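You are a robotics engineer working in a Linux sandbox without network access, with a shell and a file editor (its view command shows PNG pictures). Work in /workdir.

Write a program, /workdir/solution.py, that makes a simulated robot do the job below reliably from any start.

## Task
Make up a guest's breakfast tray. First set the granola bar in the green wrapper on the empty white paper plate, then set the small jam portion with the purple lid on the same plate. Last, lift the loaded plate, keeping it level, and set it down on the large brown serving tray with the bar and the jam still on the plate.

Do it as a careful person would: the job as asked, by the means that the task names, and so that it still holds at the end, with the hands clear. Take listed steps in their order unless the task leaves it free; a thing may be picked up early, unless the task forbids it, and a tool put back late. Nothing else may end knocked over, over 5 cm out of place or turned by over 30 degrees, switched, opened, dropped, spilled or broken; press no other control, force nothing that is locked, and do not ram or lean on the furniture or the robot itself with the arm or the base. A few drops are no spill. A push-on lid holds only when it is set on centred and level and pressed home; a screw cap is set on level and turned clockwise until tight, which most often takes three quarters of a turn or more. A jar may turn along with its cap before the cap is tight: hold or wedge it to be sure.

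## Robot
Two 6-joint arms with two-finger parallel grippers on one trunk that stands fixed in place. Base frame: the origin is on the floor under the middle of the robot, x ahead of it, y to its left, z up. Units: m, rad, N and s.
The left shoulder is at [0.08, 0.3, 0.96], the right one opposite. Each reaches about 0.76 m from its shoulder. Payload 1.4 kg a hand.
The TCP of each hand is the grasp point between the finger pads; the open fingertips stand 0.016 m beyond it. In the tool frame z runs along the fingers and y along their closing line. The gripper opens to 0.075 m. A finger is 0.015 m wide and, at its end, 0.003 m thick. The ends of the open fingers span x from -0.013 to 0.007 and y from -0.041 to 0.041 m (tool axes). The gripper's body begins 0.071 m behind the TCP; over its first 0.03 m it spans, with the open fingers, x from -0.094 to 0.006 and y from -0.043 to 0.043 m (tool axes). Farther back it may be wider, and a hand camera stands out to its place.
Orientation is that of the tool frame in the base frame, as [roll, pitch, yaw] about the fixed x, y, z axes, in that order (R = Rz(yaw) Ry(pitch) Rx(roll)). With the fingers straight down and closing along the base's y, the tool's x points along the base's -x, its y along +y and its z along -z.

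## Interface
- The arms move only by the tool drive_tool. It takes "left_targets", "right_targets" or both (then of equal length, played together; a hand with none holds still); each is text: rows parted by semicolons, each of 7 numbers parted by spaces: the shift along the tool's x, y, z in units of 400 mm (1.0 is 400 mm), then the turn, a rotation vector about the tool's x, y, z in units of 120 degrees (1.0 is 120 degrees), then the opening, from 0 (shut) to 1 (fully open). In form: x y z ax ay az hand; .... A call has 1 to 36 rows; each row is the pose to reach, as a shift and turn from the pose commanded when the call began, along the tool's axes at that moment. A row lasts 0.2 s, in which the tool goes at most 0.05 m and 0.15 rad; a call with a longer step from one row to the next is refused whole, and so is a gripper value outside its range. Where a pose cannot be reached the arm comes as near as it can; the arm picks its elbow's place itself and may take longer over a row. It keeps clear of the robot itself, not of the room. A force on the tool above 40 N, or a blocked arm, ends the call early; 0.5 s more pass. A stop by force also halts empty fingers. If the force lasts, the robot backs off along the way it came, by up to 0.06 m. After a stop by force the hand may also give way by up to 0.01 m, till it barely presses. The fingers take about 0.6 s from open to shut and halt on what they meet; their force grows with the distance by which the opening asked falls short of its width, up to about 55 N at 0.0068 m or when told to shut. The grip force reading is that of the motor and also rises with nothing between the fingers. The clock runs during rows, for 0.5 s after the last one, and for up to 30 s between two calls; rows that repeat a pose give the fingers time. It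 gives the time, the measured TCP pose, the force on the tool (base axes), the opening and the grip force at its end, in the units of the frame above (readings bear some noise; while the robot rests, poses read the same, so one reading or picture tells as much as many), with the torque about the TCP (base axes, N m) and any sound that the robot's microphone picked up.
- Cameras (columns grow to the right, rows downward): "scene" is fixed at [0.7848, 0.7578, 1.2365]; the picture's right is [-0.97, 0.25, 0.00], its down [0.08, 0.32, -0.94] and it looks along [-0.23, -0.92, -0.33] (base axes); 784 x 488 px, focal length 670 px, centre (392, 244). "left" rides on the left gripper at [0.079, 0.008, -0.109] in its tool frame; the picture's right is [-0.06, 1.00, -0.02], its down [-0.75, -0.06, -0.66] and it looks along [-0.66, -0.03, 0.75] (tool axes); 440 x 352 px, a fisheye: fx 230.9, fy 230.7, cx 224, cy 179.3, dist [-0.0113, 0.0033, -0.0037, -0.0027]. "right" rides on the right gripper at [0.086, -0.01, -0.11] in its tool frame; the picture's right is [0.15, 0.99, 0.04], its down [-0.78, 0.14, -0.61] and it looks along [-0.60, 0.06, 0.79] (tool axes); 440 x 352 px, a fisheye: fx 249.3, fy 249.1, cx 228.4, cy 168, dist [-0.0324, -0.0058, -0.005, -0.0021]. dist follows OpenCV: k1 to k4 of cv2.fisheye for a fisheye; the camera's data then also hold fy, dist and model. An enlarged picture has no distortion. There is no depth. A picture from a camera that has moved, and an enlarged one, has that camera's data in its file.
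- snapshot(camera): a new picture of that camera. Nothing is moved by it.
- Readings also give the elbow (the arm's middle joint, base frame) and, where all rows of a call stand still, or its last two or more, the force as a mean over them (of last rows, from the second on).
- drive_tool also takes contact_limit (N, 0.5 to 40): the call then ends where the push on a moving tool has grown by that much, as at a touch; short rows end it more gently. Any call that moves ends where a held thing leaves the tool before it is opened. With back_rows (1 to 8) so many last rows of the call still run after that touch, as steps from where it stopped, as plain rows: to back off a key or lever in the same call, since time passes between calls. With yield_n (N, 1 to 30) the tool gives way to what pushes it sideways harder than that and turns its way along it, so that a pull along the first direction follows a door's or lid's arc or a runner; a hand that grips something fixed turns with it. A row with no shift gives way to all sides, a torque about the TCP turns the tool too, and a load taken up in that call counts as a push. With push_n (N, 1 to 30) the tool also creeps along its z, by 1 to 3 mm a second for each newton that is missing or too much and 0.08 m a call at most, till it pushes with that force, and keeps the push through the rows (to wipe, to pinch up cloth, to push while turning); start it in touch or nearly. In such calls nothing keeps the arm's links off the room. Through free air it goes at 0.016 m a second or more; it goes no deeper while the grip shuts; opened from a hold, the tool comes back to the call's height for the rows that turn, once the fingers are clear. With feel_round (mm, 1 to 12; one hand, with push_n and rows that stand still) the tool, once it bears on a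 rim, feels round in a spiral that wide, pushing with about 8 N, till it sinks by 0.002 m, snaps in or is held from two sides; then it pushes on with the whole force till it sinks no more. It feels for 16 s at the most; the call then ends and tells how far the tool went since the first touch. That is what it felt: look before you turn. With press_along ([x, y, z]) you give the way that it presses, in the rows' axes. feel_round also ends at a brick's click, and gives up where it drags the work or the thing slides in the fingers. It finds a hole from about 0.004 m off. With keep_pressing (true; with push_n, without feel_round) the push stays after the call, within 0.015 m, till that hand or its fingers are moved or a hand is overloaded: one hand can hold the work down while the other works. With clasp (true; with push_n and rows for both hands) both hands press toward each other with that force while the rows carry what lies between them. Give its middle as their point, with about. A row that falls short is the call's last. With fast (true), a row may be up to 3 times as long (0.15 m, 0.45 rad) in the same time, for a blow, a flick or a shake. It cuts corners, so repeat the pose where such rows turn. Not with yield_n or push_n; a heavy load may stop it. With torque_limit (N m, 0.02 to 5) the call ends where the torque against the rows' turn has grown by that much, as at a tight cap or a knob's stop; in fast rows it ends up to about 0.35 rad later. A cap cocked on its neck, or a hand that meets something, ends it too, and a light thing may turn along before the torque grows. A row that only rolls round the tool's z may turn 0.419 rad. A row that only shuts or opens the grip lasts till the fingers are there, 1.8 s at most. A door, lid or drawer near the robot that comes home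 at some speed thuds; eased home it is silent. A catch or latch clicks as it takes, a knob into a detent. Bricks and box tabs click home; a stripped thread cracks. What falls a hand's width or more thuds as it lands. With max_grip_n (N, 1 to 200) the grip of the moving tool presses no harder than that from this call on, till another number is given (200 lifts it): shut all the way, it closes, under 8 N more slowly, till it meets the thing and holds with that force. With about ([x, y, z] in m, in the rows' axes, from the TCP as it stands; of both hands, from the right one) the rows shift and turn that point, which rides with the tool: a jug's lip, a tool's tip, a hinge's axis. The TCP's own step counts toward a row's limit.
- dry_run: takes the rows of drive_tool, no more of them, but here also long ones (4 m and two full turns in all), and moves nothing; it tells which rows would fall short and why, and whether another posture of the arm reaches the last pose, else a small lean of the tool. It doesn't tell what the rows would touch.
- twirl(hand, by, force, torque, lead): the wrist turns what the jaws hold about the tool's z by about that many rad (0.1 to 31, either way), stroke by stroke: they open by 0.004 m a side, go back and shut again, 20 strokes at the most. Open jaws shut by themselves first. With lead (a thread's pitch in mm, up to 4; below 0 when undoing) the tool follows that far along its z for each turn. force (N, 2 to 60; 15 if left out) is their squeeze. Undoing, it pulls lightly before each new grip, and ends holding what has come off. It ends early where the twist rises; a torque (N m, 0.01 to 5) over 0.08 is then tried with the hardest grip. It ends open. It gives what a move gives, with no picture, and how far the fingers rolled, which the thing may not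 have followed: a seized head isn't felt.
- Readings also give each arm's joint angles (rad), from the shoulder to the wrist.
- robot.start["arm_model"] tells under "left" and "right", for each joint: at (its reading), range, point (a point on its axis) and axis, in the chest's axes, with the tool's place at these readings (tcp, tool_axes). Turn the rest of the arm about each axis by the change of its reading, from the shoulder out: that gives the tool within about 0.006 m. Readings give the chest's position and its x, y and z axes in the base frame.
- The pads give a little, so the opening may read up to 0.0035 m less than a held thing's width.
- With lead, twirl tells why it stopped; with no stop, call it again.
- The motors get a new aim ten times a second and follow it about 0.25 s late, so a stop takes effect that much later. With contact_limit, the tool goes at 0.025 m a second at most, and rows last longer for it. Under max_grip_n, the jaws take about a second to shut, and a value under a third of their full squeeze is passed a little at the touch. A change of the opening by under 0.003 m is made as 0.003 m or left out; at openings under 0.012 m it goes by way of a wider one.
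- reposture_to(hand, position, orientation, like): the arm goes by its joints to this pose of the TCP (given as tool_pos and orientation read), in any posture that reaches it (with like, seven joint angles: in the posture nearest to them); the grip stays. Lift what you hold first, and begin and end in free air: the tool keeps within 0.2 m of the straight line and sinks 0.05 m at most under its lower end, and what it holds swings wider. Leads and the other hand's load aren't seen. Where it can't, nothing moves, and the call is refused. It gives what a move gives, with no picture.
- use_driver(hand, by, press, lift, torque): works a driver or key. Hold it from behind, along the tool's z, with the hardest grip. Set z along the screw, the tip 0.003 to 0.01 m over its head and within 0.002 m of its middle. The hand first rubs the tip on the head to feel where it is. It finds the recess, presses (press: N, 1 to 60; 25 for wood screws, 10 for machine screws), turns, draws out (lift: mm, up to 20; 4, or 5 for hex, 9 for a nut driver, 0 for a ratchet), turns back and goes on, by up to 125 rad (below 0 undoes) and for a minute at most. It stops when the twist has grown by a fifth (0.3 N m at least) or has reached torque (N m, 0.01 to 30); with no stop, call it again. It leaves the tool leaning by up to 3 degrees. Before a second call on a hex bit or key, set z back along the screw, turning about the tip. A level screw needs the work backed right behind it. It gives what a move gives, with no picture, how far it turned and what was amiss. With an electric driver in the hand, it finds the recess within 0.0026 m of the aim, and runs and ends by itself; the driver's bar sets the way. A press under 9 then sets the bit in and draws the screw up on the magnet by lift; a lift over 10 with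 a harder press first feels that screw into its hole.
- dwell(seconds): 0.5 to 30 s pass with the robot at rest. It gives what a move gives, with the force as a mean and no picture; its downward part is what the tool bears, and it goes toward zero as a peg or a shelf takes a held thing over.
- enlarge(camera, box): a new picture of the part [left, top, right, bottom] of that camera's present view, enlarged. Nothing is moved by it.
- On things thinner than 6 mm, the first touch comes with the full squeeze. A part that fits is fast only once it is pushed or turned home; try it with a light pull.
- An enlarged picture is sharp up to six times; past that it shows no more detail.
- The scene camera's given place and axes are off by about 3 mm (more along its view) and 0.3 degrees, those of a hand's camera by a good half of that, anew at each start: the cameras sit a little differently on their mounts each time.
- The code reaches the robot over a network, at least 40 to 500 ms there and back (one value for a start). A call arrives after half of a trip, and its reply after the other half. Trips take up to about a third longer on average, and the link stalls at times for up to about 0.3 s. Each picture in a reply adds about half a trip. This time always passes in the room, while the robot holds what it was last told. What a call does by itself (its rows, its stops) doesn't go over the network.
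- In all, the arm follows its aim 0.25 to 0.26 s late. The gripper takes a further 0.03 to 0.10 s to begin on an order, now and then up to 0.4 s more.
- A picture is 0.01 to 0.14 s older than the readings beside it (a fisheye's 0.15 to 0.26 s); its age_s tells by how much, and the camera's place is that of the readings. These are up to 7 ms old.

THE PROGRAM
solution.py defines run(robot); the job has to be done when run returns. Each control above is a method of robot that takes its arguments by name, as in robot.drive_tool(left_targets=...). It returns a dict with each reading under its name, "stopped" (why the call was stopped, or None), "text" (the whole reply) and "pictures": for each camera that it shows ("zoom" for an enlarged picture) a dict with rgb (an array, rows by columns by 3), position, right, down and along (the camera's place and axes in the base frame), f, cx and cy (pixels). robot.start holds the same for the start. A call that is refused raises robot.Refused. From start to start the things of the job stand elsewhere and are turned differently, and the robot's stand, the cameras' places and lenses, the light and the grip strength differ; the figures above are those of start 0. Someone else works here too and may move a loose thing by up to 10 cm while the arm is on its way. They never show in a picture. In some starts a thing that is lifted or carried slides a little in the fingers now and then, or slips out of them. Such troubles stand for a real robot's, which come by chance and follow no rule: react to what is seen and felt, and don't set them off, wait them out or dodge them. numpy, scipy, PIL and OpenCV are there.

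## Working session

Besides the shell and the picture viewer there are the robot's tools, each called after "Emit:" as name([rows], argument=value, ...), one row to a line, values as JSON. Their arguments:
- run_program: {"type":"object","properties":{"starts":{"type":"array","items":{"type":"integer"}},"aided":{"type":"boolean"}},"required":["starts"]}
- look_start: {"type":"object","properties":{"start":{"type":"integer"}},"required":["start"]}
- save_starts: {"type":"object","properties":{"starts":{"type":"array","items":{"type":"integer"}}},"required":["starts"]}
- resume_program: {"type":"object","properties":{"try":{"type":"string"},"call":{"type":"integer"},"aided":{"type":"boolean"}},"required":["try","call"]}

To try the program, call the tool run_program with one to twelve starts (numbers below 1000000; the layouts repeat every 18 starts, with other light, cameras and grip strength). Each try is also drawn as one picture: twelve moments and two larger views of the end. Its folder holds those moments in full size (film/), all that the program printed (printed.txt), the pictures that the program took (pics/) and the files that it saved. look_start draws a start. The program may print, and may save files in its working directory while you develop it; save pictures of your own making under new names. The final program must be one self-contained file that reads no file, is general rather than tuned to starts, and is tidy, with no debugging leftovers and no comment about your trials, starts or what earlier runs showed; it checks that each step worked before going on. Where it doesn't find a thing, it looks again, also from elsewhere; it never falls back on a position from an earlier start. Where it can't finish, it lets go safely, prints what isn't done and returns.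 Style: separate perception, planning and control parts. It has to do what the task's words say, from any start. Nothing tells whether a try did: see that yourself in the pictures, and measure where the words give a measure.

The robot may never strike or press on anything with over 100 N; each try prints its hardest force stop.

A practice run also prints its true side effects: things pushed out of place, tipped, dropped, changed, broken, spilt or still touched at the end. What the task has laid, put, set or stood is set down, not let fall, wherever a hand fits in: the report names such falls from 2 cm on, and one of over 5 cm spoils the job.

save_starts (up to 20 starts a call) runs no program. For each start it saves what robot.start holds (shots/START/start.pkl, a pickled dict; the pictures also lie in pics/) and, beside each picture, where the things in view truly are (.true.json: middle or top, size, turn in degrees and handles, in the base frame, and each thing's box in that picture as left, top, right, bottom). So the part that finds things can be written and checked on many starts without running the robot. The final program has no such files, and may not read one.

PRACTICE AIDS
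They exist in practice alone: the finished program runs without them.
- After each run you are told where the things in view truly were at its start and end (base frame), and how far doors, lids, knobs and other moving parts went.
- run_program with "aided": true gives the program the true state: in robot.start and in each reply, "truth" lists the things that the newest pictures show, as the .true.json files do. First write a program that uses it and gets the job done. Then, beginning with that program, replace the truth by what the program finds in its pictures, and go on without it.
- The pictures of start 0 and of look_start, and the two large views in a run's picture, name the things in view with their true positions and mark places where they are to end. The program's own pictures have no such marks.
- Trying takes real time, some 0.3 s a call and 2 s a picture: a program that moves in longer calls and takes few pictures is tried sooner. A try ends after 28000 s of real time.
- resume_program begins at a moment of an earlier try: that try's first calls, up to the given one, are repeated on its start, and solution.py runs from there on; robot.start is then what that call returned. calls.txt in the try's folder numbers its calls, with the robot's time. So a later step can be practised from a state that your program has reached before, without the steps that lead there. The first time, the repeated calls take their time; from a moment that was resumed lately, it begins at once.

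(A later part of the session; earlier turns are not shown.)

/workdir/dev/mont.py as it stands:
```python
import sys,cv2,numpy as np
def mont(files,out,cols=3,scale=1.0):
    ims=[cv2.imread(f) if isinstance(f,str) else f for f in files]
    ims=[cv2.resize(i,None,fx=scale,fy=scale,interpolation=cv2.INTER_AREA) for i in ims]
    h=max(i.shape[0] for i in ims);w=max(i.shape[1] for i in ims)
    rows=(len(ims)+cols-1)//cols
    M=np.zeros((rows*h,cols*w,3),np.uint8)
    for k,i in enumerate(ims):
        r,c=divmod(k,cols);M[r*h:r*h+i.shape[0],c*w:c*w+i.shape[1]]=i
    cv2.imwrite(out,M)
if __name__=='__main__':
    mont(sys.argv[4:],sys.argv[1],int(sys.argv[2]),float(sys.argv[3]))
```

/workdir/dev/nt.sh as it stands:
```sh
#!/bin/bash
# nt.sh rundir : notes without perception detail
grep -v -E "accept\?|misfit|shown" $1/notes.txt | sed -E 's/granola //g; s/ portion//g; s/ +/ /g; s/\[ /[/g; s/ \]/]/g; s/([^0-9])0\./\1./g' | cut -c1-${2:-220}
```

View /workdir/dev/m1.png

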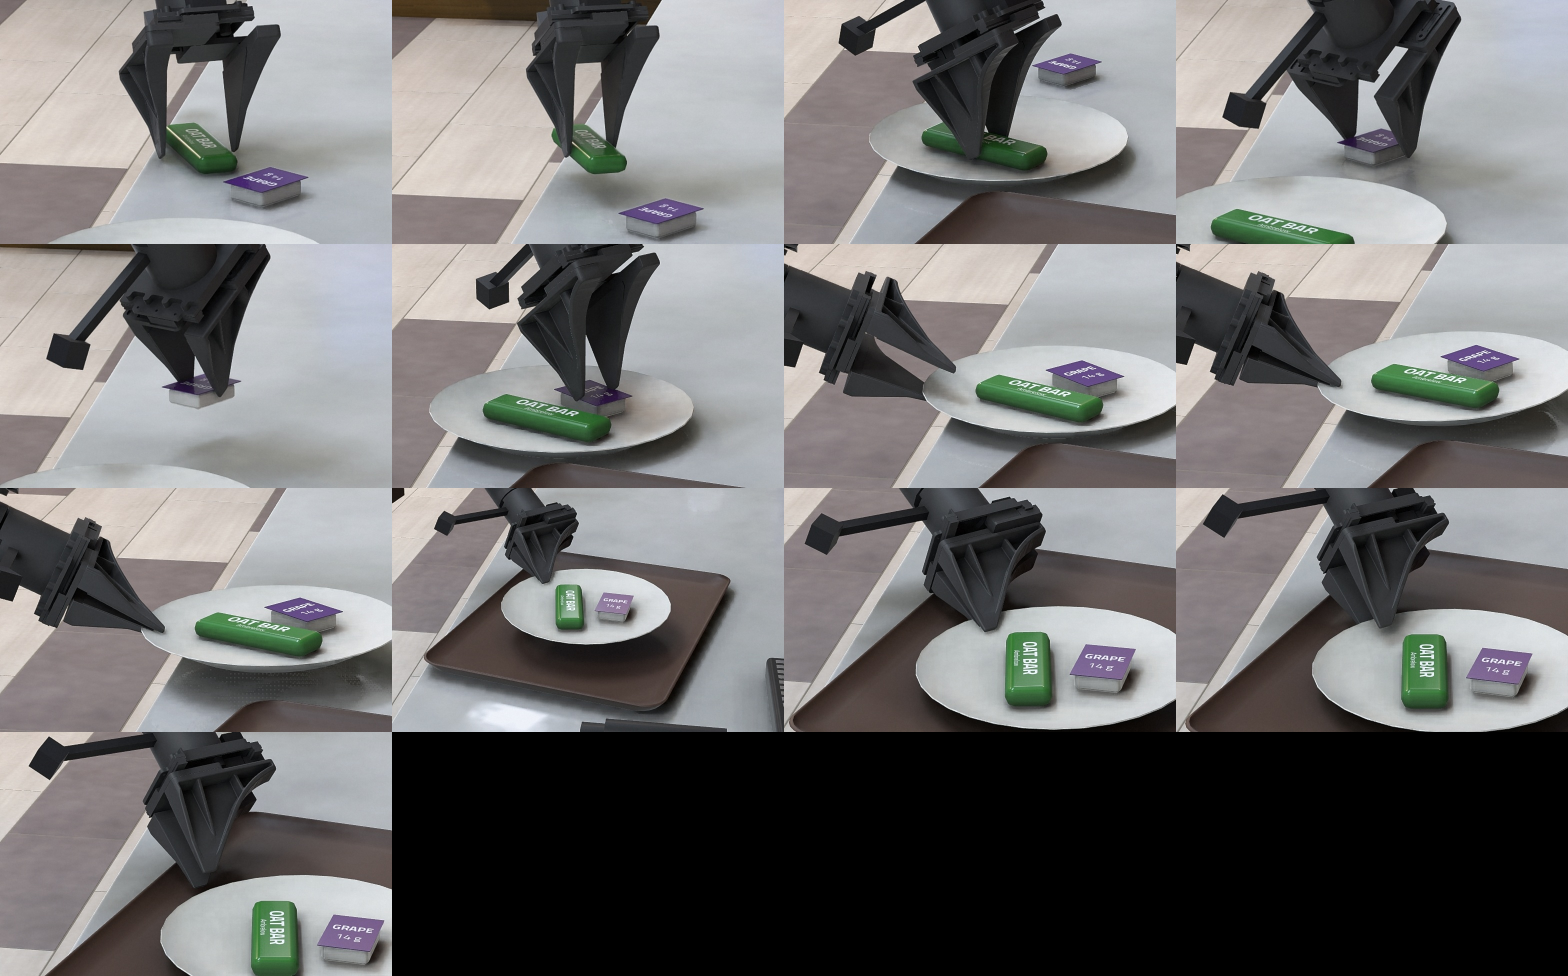

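```bash
cd /workdir && dev/nt.sh runs/009_start0 | grep -v "^l t" | head -75; echo; dev/nt.sh runs/009_start3 | head -24; python3 dev/mont.py dev/m1.png 4 0.5 $(ls runs/009_start0/close_*.jpg | head -12)
```

```text
LOOK 1 scene err [.2717 -.2038 -1.1955] +- [.1551 .191 2.2032] | plate [.535 .024 .86 . 1.002 . .] | tray [.707 -.312 .86 77.586 .992 . .] | bar [.636 .205 .86 103.204 1.004 . .] | jam [.501 .221 .86 16.476 .983 . .]
r t 4.3 true [.3947 -.2997 .953] lag [-1.9 . -8.4] F [-.5 .1 -3.] w .0749 0
r t 6.3 true [.4804 -.2995 1.0388] lag [.4 .4 -2.6] F [8.8 1.2 4.5] w .0261 .1
LOOK 2 left err [1.7936 3.9185 -11.1361] +- [.4366 .5361 2.3439] | plate [.539 .024 .861 . 1. . .] | bar [.64 .207 .861 102.713 .997 . .] | jam [.504 .221 .861 15.942 .985 . .]
== take bar
pick bar cost 1.42 skew/lean/side [10. 45. .] off 0 need 20 slack .01332 gaps [.017 .044 .024] open .07391 True
LOOK 3 left err [.6701 3.9651 -11.9551] +- [.3402 .2777 1.2766] | plate [.554 .033 .861 . 1. . .] | bar [.653 .216 .861 102.903 .999 . .] | jam [.516 .229 .862 17.582 .995 . .]
pick bar cost 2.722 skew/lean/side [15. 48. .] off 0 need 22 slack .01874 gaps [.014 .041 .017] open .07397 True
LOOK 4 left err [.3612 3.9803 -14.4245] +- [.2699 .3209 1.3277] | plate [.55 .033 .861 . 1. . .] | bar [.648 .212 .862 103.281 1.002 . .]
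pick bar cost 2.264 skew/lean/side [10. 48. .] off 0 need 22 slack .01066 gaps [.016 .038 .017] open .07408 True
touched [.1773 .6012 6.3264]
TRUTH 01down | bar [.638, .21, .872] y-77 t0 | plat [.537, .028, .873] y-17 t0 | port [.503, .225, .871] y-74 t0 | tray [.705, -.324, .873] y-102 t0
TRUTH 02held | bar [.635, .21, .907] y-67 t0 | plat [.537, .028, .873] y-17 t0 | port [.503, .225, .871] y-74 t0 | tray [.705, -.324, .873] y-102 t0
== put bar
place bar cost .7816 d [-.006 -.018] swing/tip [8. .] slack/over/near/lens [.122 .004 .129 .02]
LOOK 5 left err [-1.0953 4.1742 -30.9189] +- [.2982 .326 .3901] | plate [.53 .037 .861 . 1.001 . .]
place bar cost 1.829 d [-.006 -.018] swing/tip [8. .] slack/over/near/lens [.132 .004 .123 .02]
touched [-2.1617 1.9125 -3.6225]
TRUTH 03set | bar [.525, .032, .881] y-22 t4 | plat [.537, .028, .873] y-17 t0 | port [.503, .225, .871] y-74 t0 | tray [.705, -.324, .873] y-102 t0
LOOK 6 left err [.6202 3.5327 -18.8923] +- [.4949 .4866 2.6068] | plate [.538 .025 .861 . .997 . .] | bar [.529 .026 .864 158.648 .996 .288 .538] | jam [.499 .219 .861 15.008 .98 . .]
LOOK 7 left err [1.2783 3.6185 -15.297] +- [.3887 .3941 2.1062] | plate [.539 .025 .861 . .999 . .] | bar [.53 .027 .864 158.898 .997 .211 .326] | jam [.502 .221 .861 16.408 .977 . .]
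== take jam
pick jam cost .26 skew/lean/side [. 30. .] off 0 need 20 slack .1356 gaps [.013 .044 .059] open .06213 True
LOOK 8 left err [1.187 3.5694 -13.2026] +- [.4314 .5361 2.685] | plate [.538 .028 .861 . 1. . .] | bar [.531 .03 .864 159.31 .999 .369 .02] | jam [.502 .223 .861 16.596 .975 . .]
pick jam cost .2725 skew/lean/side [. 30. .] off 0 need 20 slack .1363 gaps [.013 .043 .059] open .06209 True
LOOK 9 left err [1.26 3.6106 -12.7278] +- [.4119 .5329 2.9723] | plate [.537 .028 .861 . 1. . .]
LOOK 10 left err [1.9356 3.898 -12.7431] +- [.3993 .4316 2.1311] | plate [.537 .022 .861 . 1. . .] | bar [.528 .023 .864 158.857 .998 .295 .317] | jam [.583 .197 .861 15.136 .977 . .]
== take jam
pick jam cost .26 skew/lean/side [. 30. .] off 0 need 20 slack .06366 gaps [.013 .026 .059] open .06213 True
LOOK 11 left err [1.4144 3.8805 -12.7742] +- [.498 .7263 2.7786] | plate [.54 .026 .861 . 1. . .] | jam [.584 .201 .861 15.796 .982 . .]
pick jam cost .304 skew/lean/side [. 30. .] off 0 need 20 slack .06267 gaps [.013 .025 .059] open .06233 True
LOOK 12 left err [1.299 3.8991 -12.63] +- [.4567 .702 2.2363] | plate [.539 .026 .861 . 1. . .] | jam [.583 .2 .861 15.745 .982 . .]
pick jam cost .2634 skew/lean/side [. 30. .] off 0 need 20 slack .06354 gaps [.013 .024 .059] open .06232 True
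touched [.2256 -.0645 .0224]
TRUTH 04down | bar [.525, .032, .878] y-22 t0 | plat [.537, .028, .873] y-17 t0 | port [.584, .202, .871] y-75 t0 | tray [.705, -.324, .873] y-102 t0
TRUTH 05held | bar [.525, .032, .878] y-22 t0 | plat [.537, .028, .873] y-17 t0 | port [.581, .206, .894] y-75 t1 | tray [.705, -.324, .873] y-102 t0
== put jam
place jam cost 7.227 d [.024 .042] swing/tip [-24. 3.] slack/over/near/lens [.057 .015 .007 .055]
LOOK 13 left err [1.9294 3.2624 -13.6406] +- [.295 .3652 .8444] | plate [.537 .019 .861 . 1. . .]
place jam cost 20.85 d [-.012 -.048] swing/tip [48. 3.] slack/over/near/lens [.012 .017 .004 .055]
LOOK 14 left err [3.5593 4.8278 -21.7014] +- [.3414 .3026 .7436] | plate [.548 .019 .861 . 1. . .]
place jam cost 16.42 d [.012 .048] swing/tip [-24. 3.] slack/over/near/lens [.064 .018 .005 .055]
LOOK 15 left err [2.1777 3.5174 -13.7327] +- [.3456 .368 .7998] | plate [.538 .022 .861 . 1. . .]
place jam cost 14.1 d [.012 .048] swing/tip [-24. 3.] slack/over/near/lens [.069 .018 .004 .055]
touched [1.0786 -1.7964 1.752]
TRUTH 06set | bar [.525, .032, .878] y-22 t0 | plat [.537, .028, .873] y-17 t0 | port [.553, .075, .876] y-145 t0 | tray [.705, -.324, .873] y-102 t0
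LOOK 16 left err [2.0807 3.6537 -12.3343] +- [.3967 .4143 2.0262] | plate [.539 .027 .861 . 1. . .] | bar [.53 .028 .864 159.165 .997 .296 .456] | jam [.557 .072 .864 126.142 .981 .033 -.084]
r t 103.3 true [.4629 -.1868 1.0392] lag [-1.6 .1 -2.2] F [-2.4 -1. -1.9] w .0261 0
LOOK 17 right err [1.2278 1.0032 .3419] +- [.2636 .2948 1.9907] | plate [.538 .029 .861 . 1.001 . .] | tray [.712 -.32 .861 78.723 .996 . .] | bar [.529 .04 .865 158.943 1.002 -.334 -.014] | jam [.555 .082 .864 127.002 .
== take plate
rim .3803 yaw/roll [19.5843 -90.] [.0946 .1682 .0417]
r t 108.7 true [.3846 -.0268 .9691] lag [.6 .5 3.5] F [1.1 .5 2.5] w .0261 .1
LOOK 18 right err [.3528 1.9296 -5.9881] +- [.6179 .4681 3.0283] | plate [.537 .031 .861 . 1.001 . .]
rim .3992 yaw/roll [19.7908 -90.] [.0933 .1698 .0408]
r t 110.8 true [.401 -.0199 .9041] lag [-.9 -.5 3.5] F [.2 2.7 2.8] w .0261 .1
LOOK 19 right err [.4877 1.8987 -6.3316] +- [.5786 .4826 2.8054] | plate [.539 .028 .861 . 1. . .]
rim .403 yaw/roll [19.3748 -90.] [.0934 .1665 .0427]
r t 112.5 true [.4123 -.0208 .8876] lag [-2.8 -2.9 -.1] F [-4. -4.1 2.1] w .0261 0
r t 113.3 true [.4168 -.0166 .8866] lag [-2.4 -1.7 -.3] F [-3.6 -3. -1.2] w .0261 .1
r t 114.8 true [.4412 -.0083 .8868] lag [-2.7 -1.3 2.8] F [-2.4 -2.4 2.2] w .0261 .1
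miss [-.3626 .3527 1.11]
TRUTH 07in | bar [.525, .032, .878] y-22 t0 | plat [.537, .028, .873] y-17 t0 | port [.553, .075, .876] y-145 t0 | tray [.705, -.324, .873] y-102 t0
r t 116.2 true [.4404 -.0087 .8817] lag [-3.5 -1.7 -2.3] F [-2.5 -3. 1.1] w .0016 55
TRUTH 08shut | bar [.529, .026, .883] y-27 t4 | plat [.539, .026, .878] y-18 t4 | port [.565, .063, .885] y-150 t4 | tray [.705, -.324, .873] y-102 t0
r t 117.9 true [.4373 -.0117 .9023] lag [-4.3 -3. -13.4] F [-.4 -.5 -3.1] w .0016 54.8
LOOK 20 right err [.4877 1.8987 -6.3316] +- [.7302 .6568 3.7411]
TRUTH 09up | bar [.525, .023, .899] y-27 t2 | plat [.536, .023, .894] y-18 t2 | port [.561, .061, .9] y-150 t2 | tray [.705, -.324, .873] y-102 t0
r t 122 true [.4376 -.0115 .9029] lag [-4. -2.8 -12.8] F [-1.3 -.1 -3.3] w .0207 .6
r t 124.2 true [.4403 -.0093 .9128] lag [-2.5 -1.1 -9.3] F [-.5 .7 -2.1] w .0207 .4
TRUTH 10opened | bar [.527, .025, .887] y-28 t6 | plat [.537, .025, .881] y-19 t6 | port [.563, .062, .88] y-151 t6 | tray [.705, -.324, .873] y-102 t0
r t 126.3 true [.4108 -.0174 .9358] lag [2.7 2.7 -2.2] F [3.4 4. -.6] w .0207 0
TRUTH 11out | bar [.528, .026, .878] y-29 t0 | plat [.535, .024, .873] y-18 t0 | port [.563, .062, .876] y-151 t0 | tray [.705, -.324, .873] y-102 t0
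r t 127.5 true [.4076 -.0209 .956] lag [-.5 -.8 -7.6] F [1.3 .8 -3.4] w .0207 0
r t 132 true [.4642 -.1899 1.0409] lag [-1.3 .5 -.5] F [-4.4 -1.2 -5.5] w .0265 .1
LOOK 21 right err [.9543 1.9601 2.5586] +- [.2552 .2689 1.8871] | plate [.536 .024 .861 . 1.001 . .] | tray [.698 -.322 .861 79.001 .996 . .] | bar [.531 .032 .864 151.138 .999 -.245 .608] | jam [.564 .066 .864 120.736 .

LOOK 1 scene err [.1069 -.2169 -6.0155] +- [.2215 .2354 3.5602] | plate [.591 .057 .86 . 1.002 . .] | tray [.637 -.359 .86 -85.971 .995 . .] | bar [.627 .419 .86 169.816 .993 . .] | jam [.616 .32 .86 127.324 .992 . .]
r t 4.6 true [.3961 -.2976 .9614] lag [-.9 -.2 -4.6] F [-4.3 . -3.9] w .075 .2
r t 6.5 true [.4791 -.2986 1.042] lag [-.8 1.3 -4.] F [4.6 .1 2.3] w .026 0
l t 8.1 true [.2884 .5704 .9599] lag [.4 -1.5 -6.1] F [-.5 -.4 -2.1] w .075 0
l t 11.3 true [.4747 .2535 1.0472] lag [-2.5 .7 1.2] F [-5. 1.4 -2.3] w .026 .1
LOOK 2 left err [2.9444 .3575 19.5739] +- [.6019 .7825 4.7701] | plate [.597 .057 .866 . .998 . .] | bar [.659 .429 .866 166.767 1.016 . .] | jam [.641 .321 .866 130.151 1.01 . .]
== take bar
pick bar cost .35 skew/lean/side [. 39. .] off 0 need 28 slack .01666 gaps [.013 .039 .035] open .06056 True
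l t 14.6 true [.6535 .4302 .9525] lag [1.1 .3 9.5] F [-8. -2.3 .2] w .0611 0
LOOK 3 left err [2.375 -.0781 11.7371] +- [.9273 .9458 3.2053] | bar [.692 .405 .866 172.57 1.007 . .] | jam [.618 .313 .866 134.586 1.009 . .]
pick bar cost 1.066 skew/lean/side [. 45. .] off 0 need 30 slack .01862 gaps [.013 .04 .02] open .06024 True
l t 16.2 true [.6862 .4069 .9463] lag [-.3 1.5 3.9] F [-7.8 -1.1 .3] w .0611 .1
LOOK 4 left err [1.3765 -.4624 1.5208] +- [.8436 .826 2.3145] | bar [.707 .405 .867 171.581 1.022 . .] | jam [.623 .316 .866 133.691 1.01 . .]
pick bar cost 1.112 skew/lean/side [. 48. .] off 0 need 30 slack .0118 gaps [.013 .042 .013] open .06076 True
l t 17.7 true [.7 .406 .9025] lag [-1.2 -.2 -4.1] F [-13.8 -3.5 -2.9] w .0611 .1
LOOK 5 left err [1.3765 -.4624 1.5208] +- [.9825 .9674 3.6307]
l t 19.5 true [.6847 .404 .9597] lag [1.1 1.8 -10.4] F [3.1 .9 -.9] w .0611 0
l t 21.9 true [.4809 .2516 1.043] lag [3.8 .2 -3.] F [6.2 .5 2.2] w .026 0
LOOK 6 left err [1.6016 .3424 10.0032] +- [.5647 .5591 3.1895] | plate [.587 .056 .866 . .999 . .] | bar [.713 .404 .866 168.829 .995 . .] | jam [.629 .315 .866 131.821 1.007 . .]
== take bar
pick bar cost .8883 skew/lean/side [5. 48. .] off 0 need 28 slack .01387 gaps [.011 .041 .013] open .05985 True
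l t 25.1 true [.7044 .4028 .9487] lag [1.2 -1.4 6.8] F [4.4 1. 2.2] w .06 .1
LOOK 7 left err [1.6016 .3424 10.0032] +- [1.0799 1.077 6.0269]
l t 26.4 true [.6966 .4022 .945] lag [-.2 -.6 -14.2] F [4.3 1. -1.7] w .06 .1
```

View /workdir/dev/m1.png

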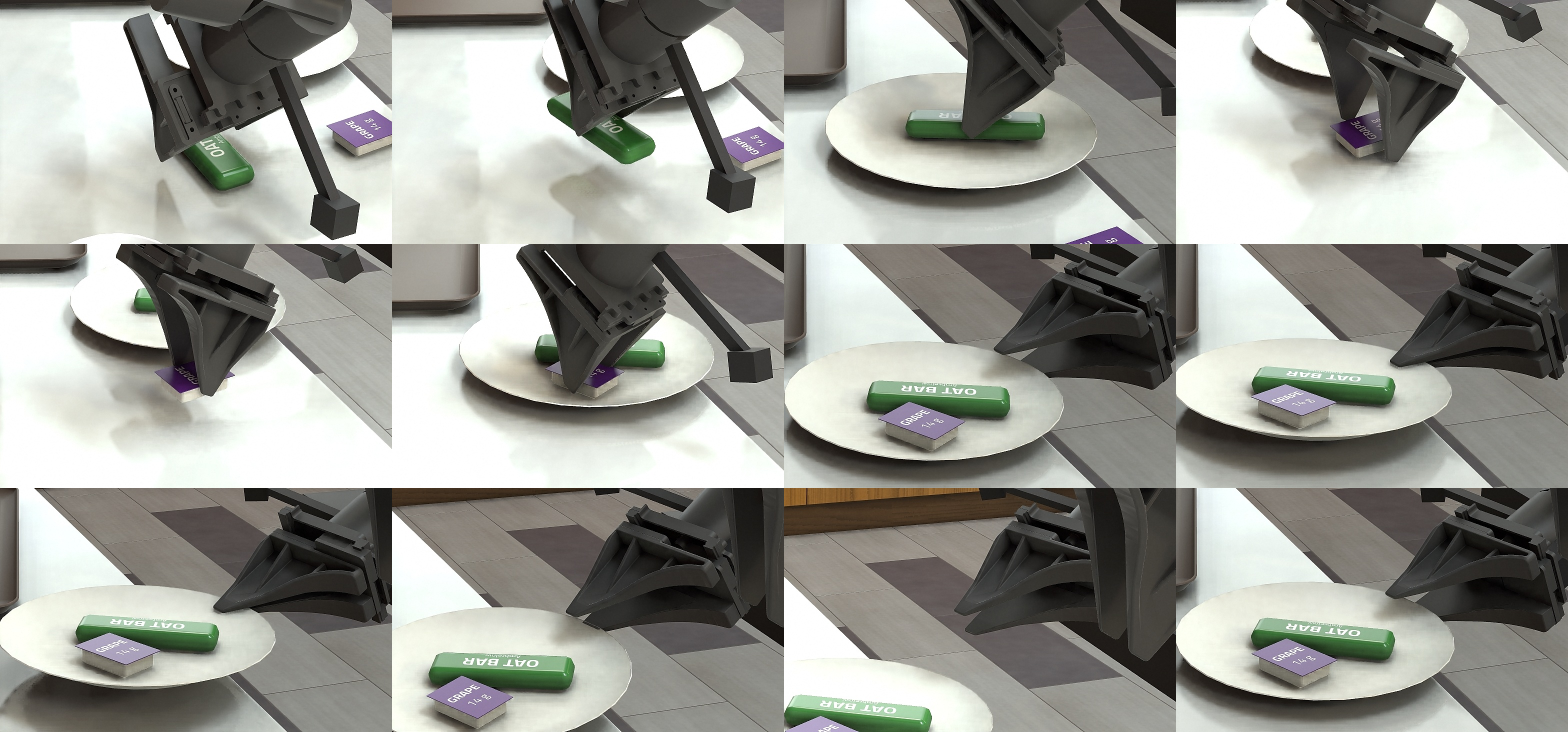

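```bash
cd /workdir && python3 dev/mont.py dev/m1.png 4 0.9 runs/009_start0/look{05,09,13,14,19,20}.jpg runs/009_start3/look{04,05,07}.jpg runs/009_start1/look{10,15,16}.jpg; grep -B8 "LOOK 20" runs/009_start0/notes.txt | cut -c1-150;  grep -B5 "LOOK 13" runs/009_start0/notes.txt | cut -c1-150; grep -B5 "LOOK [57] " runs/009_start3/notes.txt | cut -c1-150;  grep -B5 "LOOK 1[56] " runs/009_start1/notes.txt | cut -c1-150
```

```text
TRUTH 07in | bar [0.525, 0.032, 0.878] y-22 t0 | plat [0.537, 0.028, 0.873] y-17 t0 | port [0.553, 0.075, 0.876] y-145 t0 | tray [0.705, -0.324, 0.873
r t 116.2 true [ 0.4404 -0.0087  0.8817] lag [-3.5 -1.7 -2.3] F [-2.5 -3.   1.1] w 0.0016 55
TRUTH 08shut | bar [0.529, 0.026, 0.883] y-27 t4 | plat [0.539, 0.026, 0.878] y-18 t4 | port [0.565, 0.063, 0.885] y-150 t4 | tray [0.705, -0.324, 0.8
r t 117.9 true [ 0.4373 -0.0117  0.9023] lag [ -4.3  -3.  -13.4] F [-0.4 -0.5 -3.1] w 0.0016 54.8
plate shown 0.7 traced 0.242
tray shown 0 traced 2.98e-09
tray shown 0.3333 traced 0.1653
tray shown 1 traced 0.342
LOOK 20 right err [ 0.4877  1.8987 -6.3316] +- [0.7302 0.6568 3.7411]
== put jam portion
place jam portion cost 7.227 d [0.024 0.042] swing/tip [-24.   3.] slack/over/near/lens [0.057 0.015 0.007 0.055]
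l t 73.5 true [0.5625 0.075  0.9199] lag [2.2 2.9 4.4] F [1.2 0.  1.3] w 0.0331 8.3
plate shown 0.7667 traced 0.5638
plate accept? 2.36e-08 alone 1.069
LOOK 13 left err [  1.9294   3.2624 -13.6406] +- [0.295  0.3652 0.8444] | plate [0.537 0.019 0.861 0.    1.    0.    0.   ]
pick granola bar cost 1.112 skew/lean/side [ 0. 48.  0.] off 0 need 30 slack 0.0118 gaps [0.013 0.042 0.013] open 0.06076 True
l t 17.7 true [0.7    0.406  0.9025] lag [-1.2 -0.2 -4.1] F [-13.8  -3.5  -2.9] w 0.0611 0.1
plate shown 0 traced 2.98e-09
granola bar [0.6708 0.4076 0.8784] misfit 13.59 off 3.709 [90.25 51.5 ]
granola bar [0.6708 0.4076 0.8784] misfit 12.07 off 3.698 [90.25 51.5 ]
LOOK 5 left err [ 1.3765 -0.4624  1.5208] +- [0.9825 0.9674 3.6307]
--
LOOK 6 left err [ 1.6016  0.3424 10.0032] +- [0.5647 0.5591 3.1895] | plate [0.587 0.056 0.866 0.    0.999 0.    0.   ] | granola bar [  0.713   0.404
== take granola bar
pick granola bar cost 0.8883 skew/lean/side [ 5. 48.  0.] off 0 need 28 slack 0.01387 gaps [0.011 0.041 0.013] open 0.05985 True
l t 25.1 true [0.7044 0.4028 0.9487] lag [ 1.2 -1.4  6.8] F [4.4 1.  2.2] w 0.06 0.1
plate shown 0 traced 2.98e-09
LOOK 7 left err [ 1.6016  0.3424 10.0032] +- [1.0799 1.077  6.0269]
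plate shown 0.5833 traced 0.4599
plate accept? -9.722e-09 alone 0.6308
tray shown 0 traced 2.98e-09
tray shown 0.25 traced 0.1019
tray shown 0.65 traced 0.2726
LOOK 15 right err [-0.7049  0.0554 13.0859] +- [0.5594 0.5752 2.9923] | plate [ 0.607  0.087  0.9    0.     1.    -0.758 -0.927]
--
plate shown 0.6167 traced 0.5035
plate accept? 1.449e-08 alone 0.7151
tray shown 0.3667 traced 0.1642
tray shown 0.3833 traced 0.1635
tray shown 0.3833 traced 0.1478
LOOK 16 right err [-0.7242  0.091  13.3674] +- [1.0367 1.0462 4.8804] | plate [ 0.752 -0.291  0.911  0.     1.     0.834  0.099]
```

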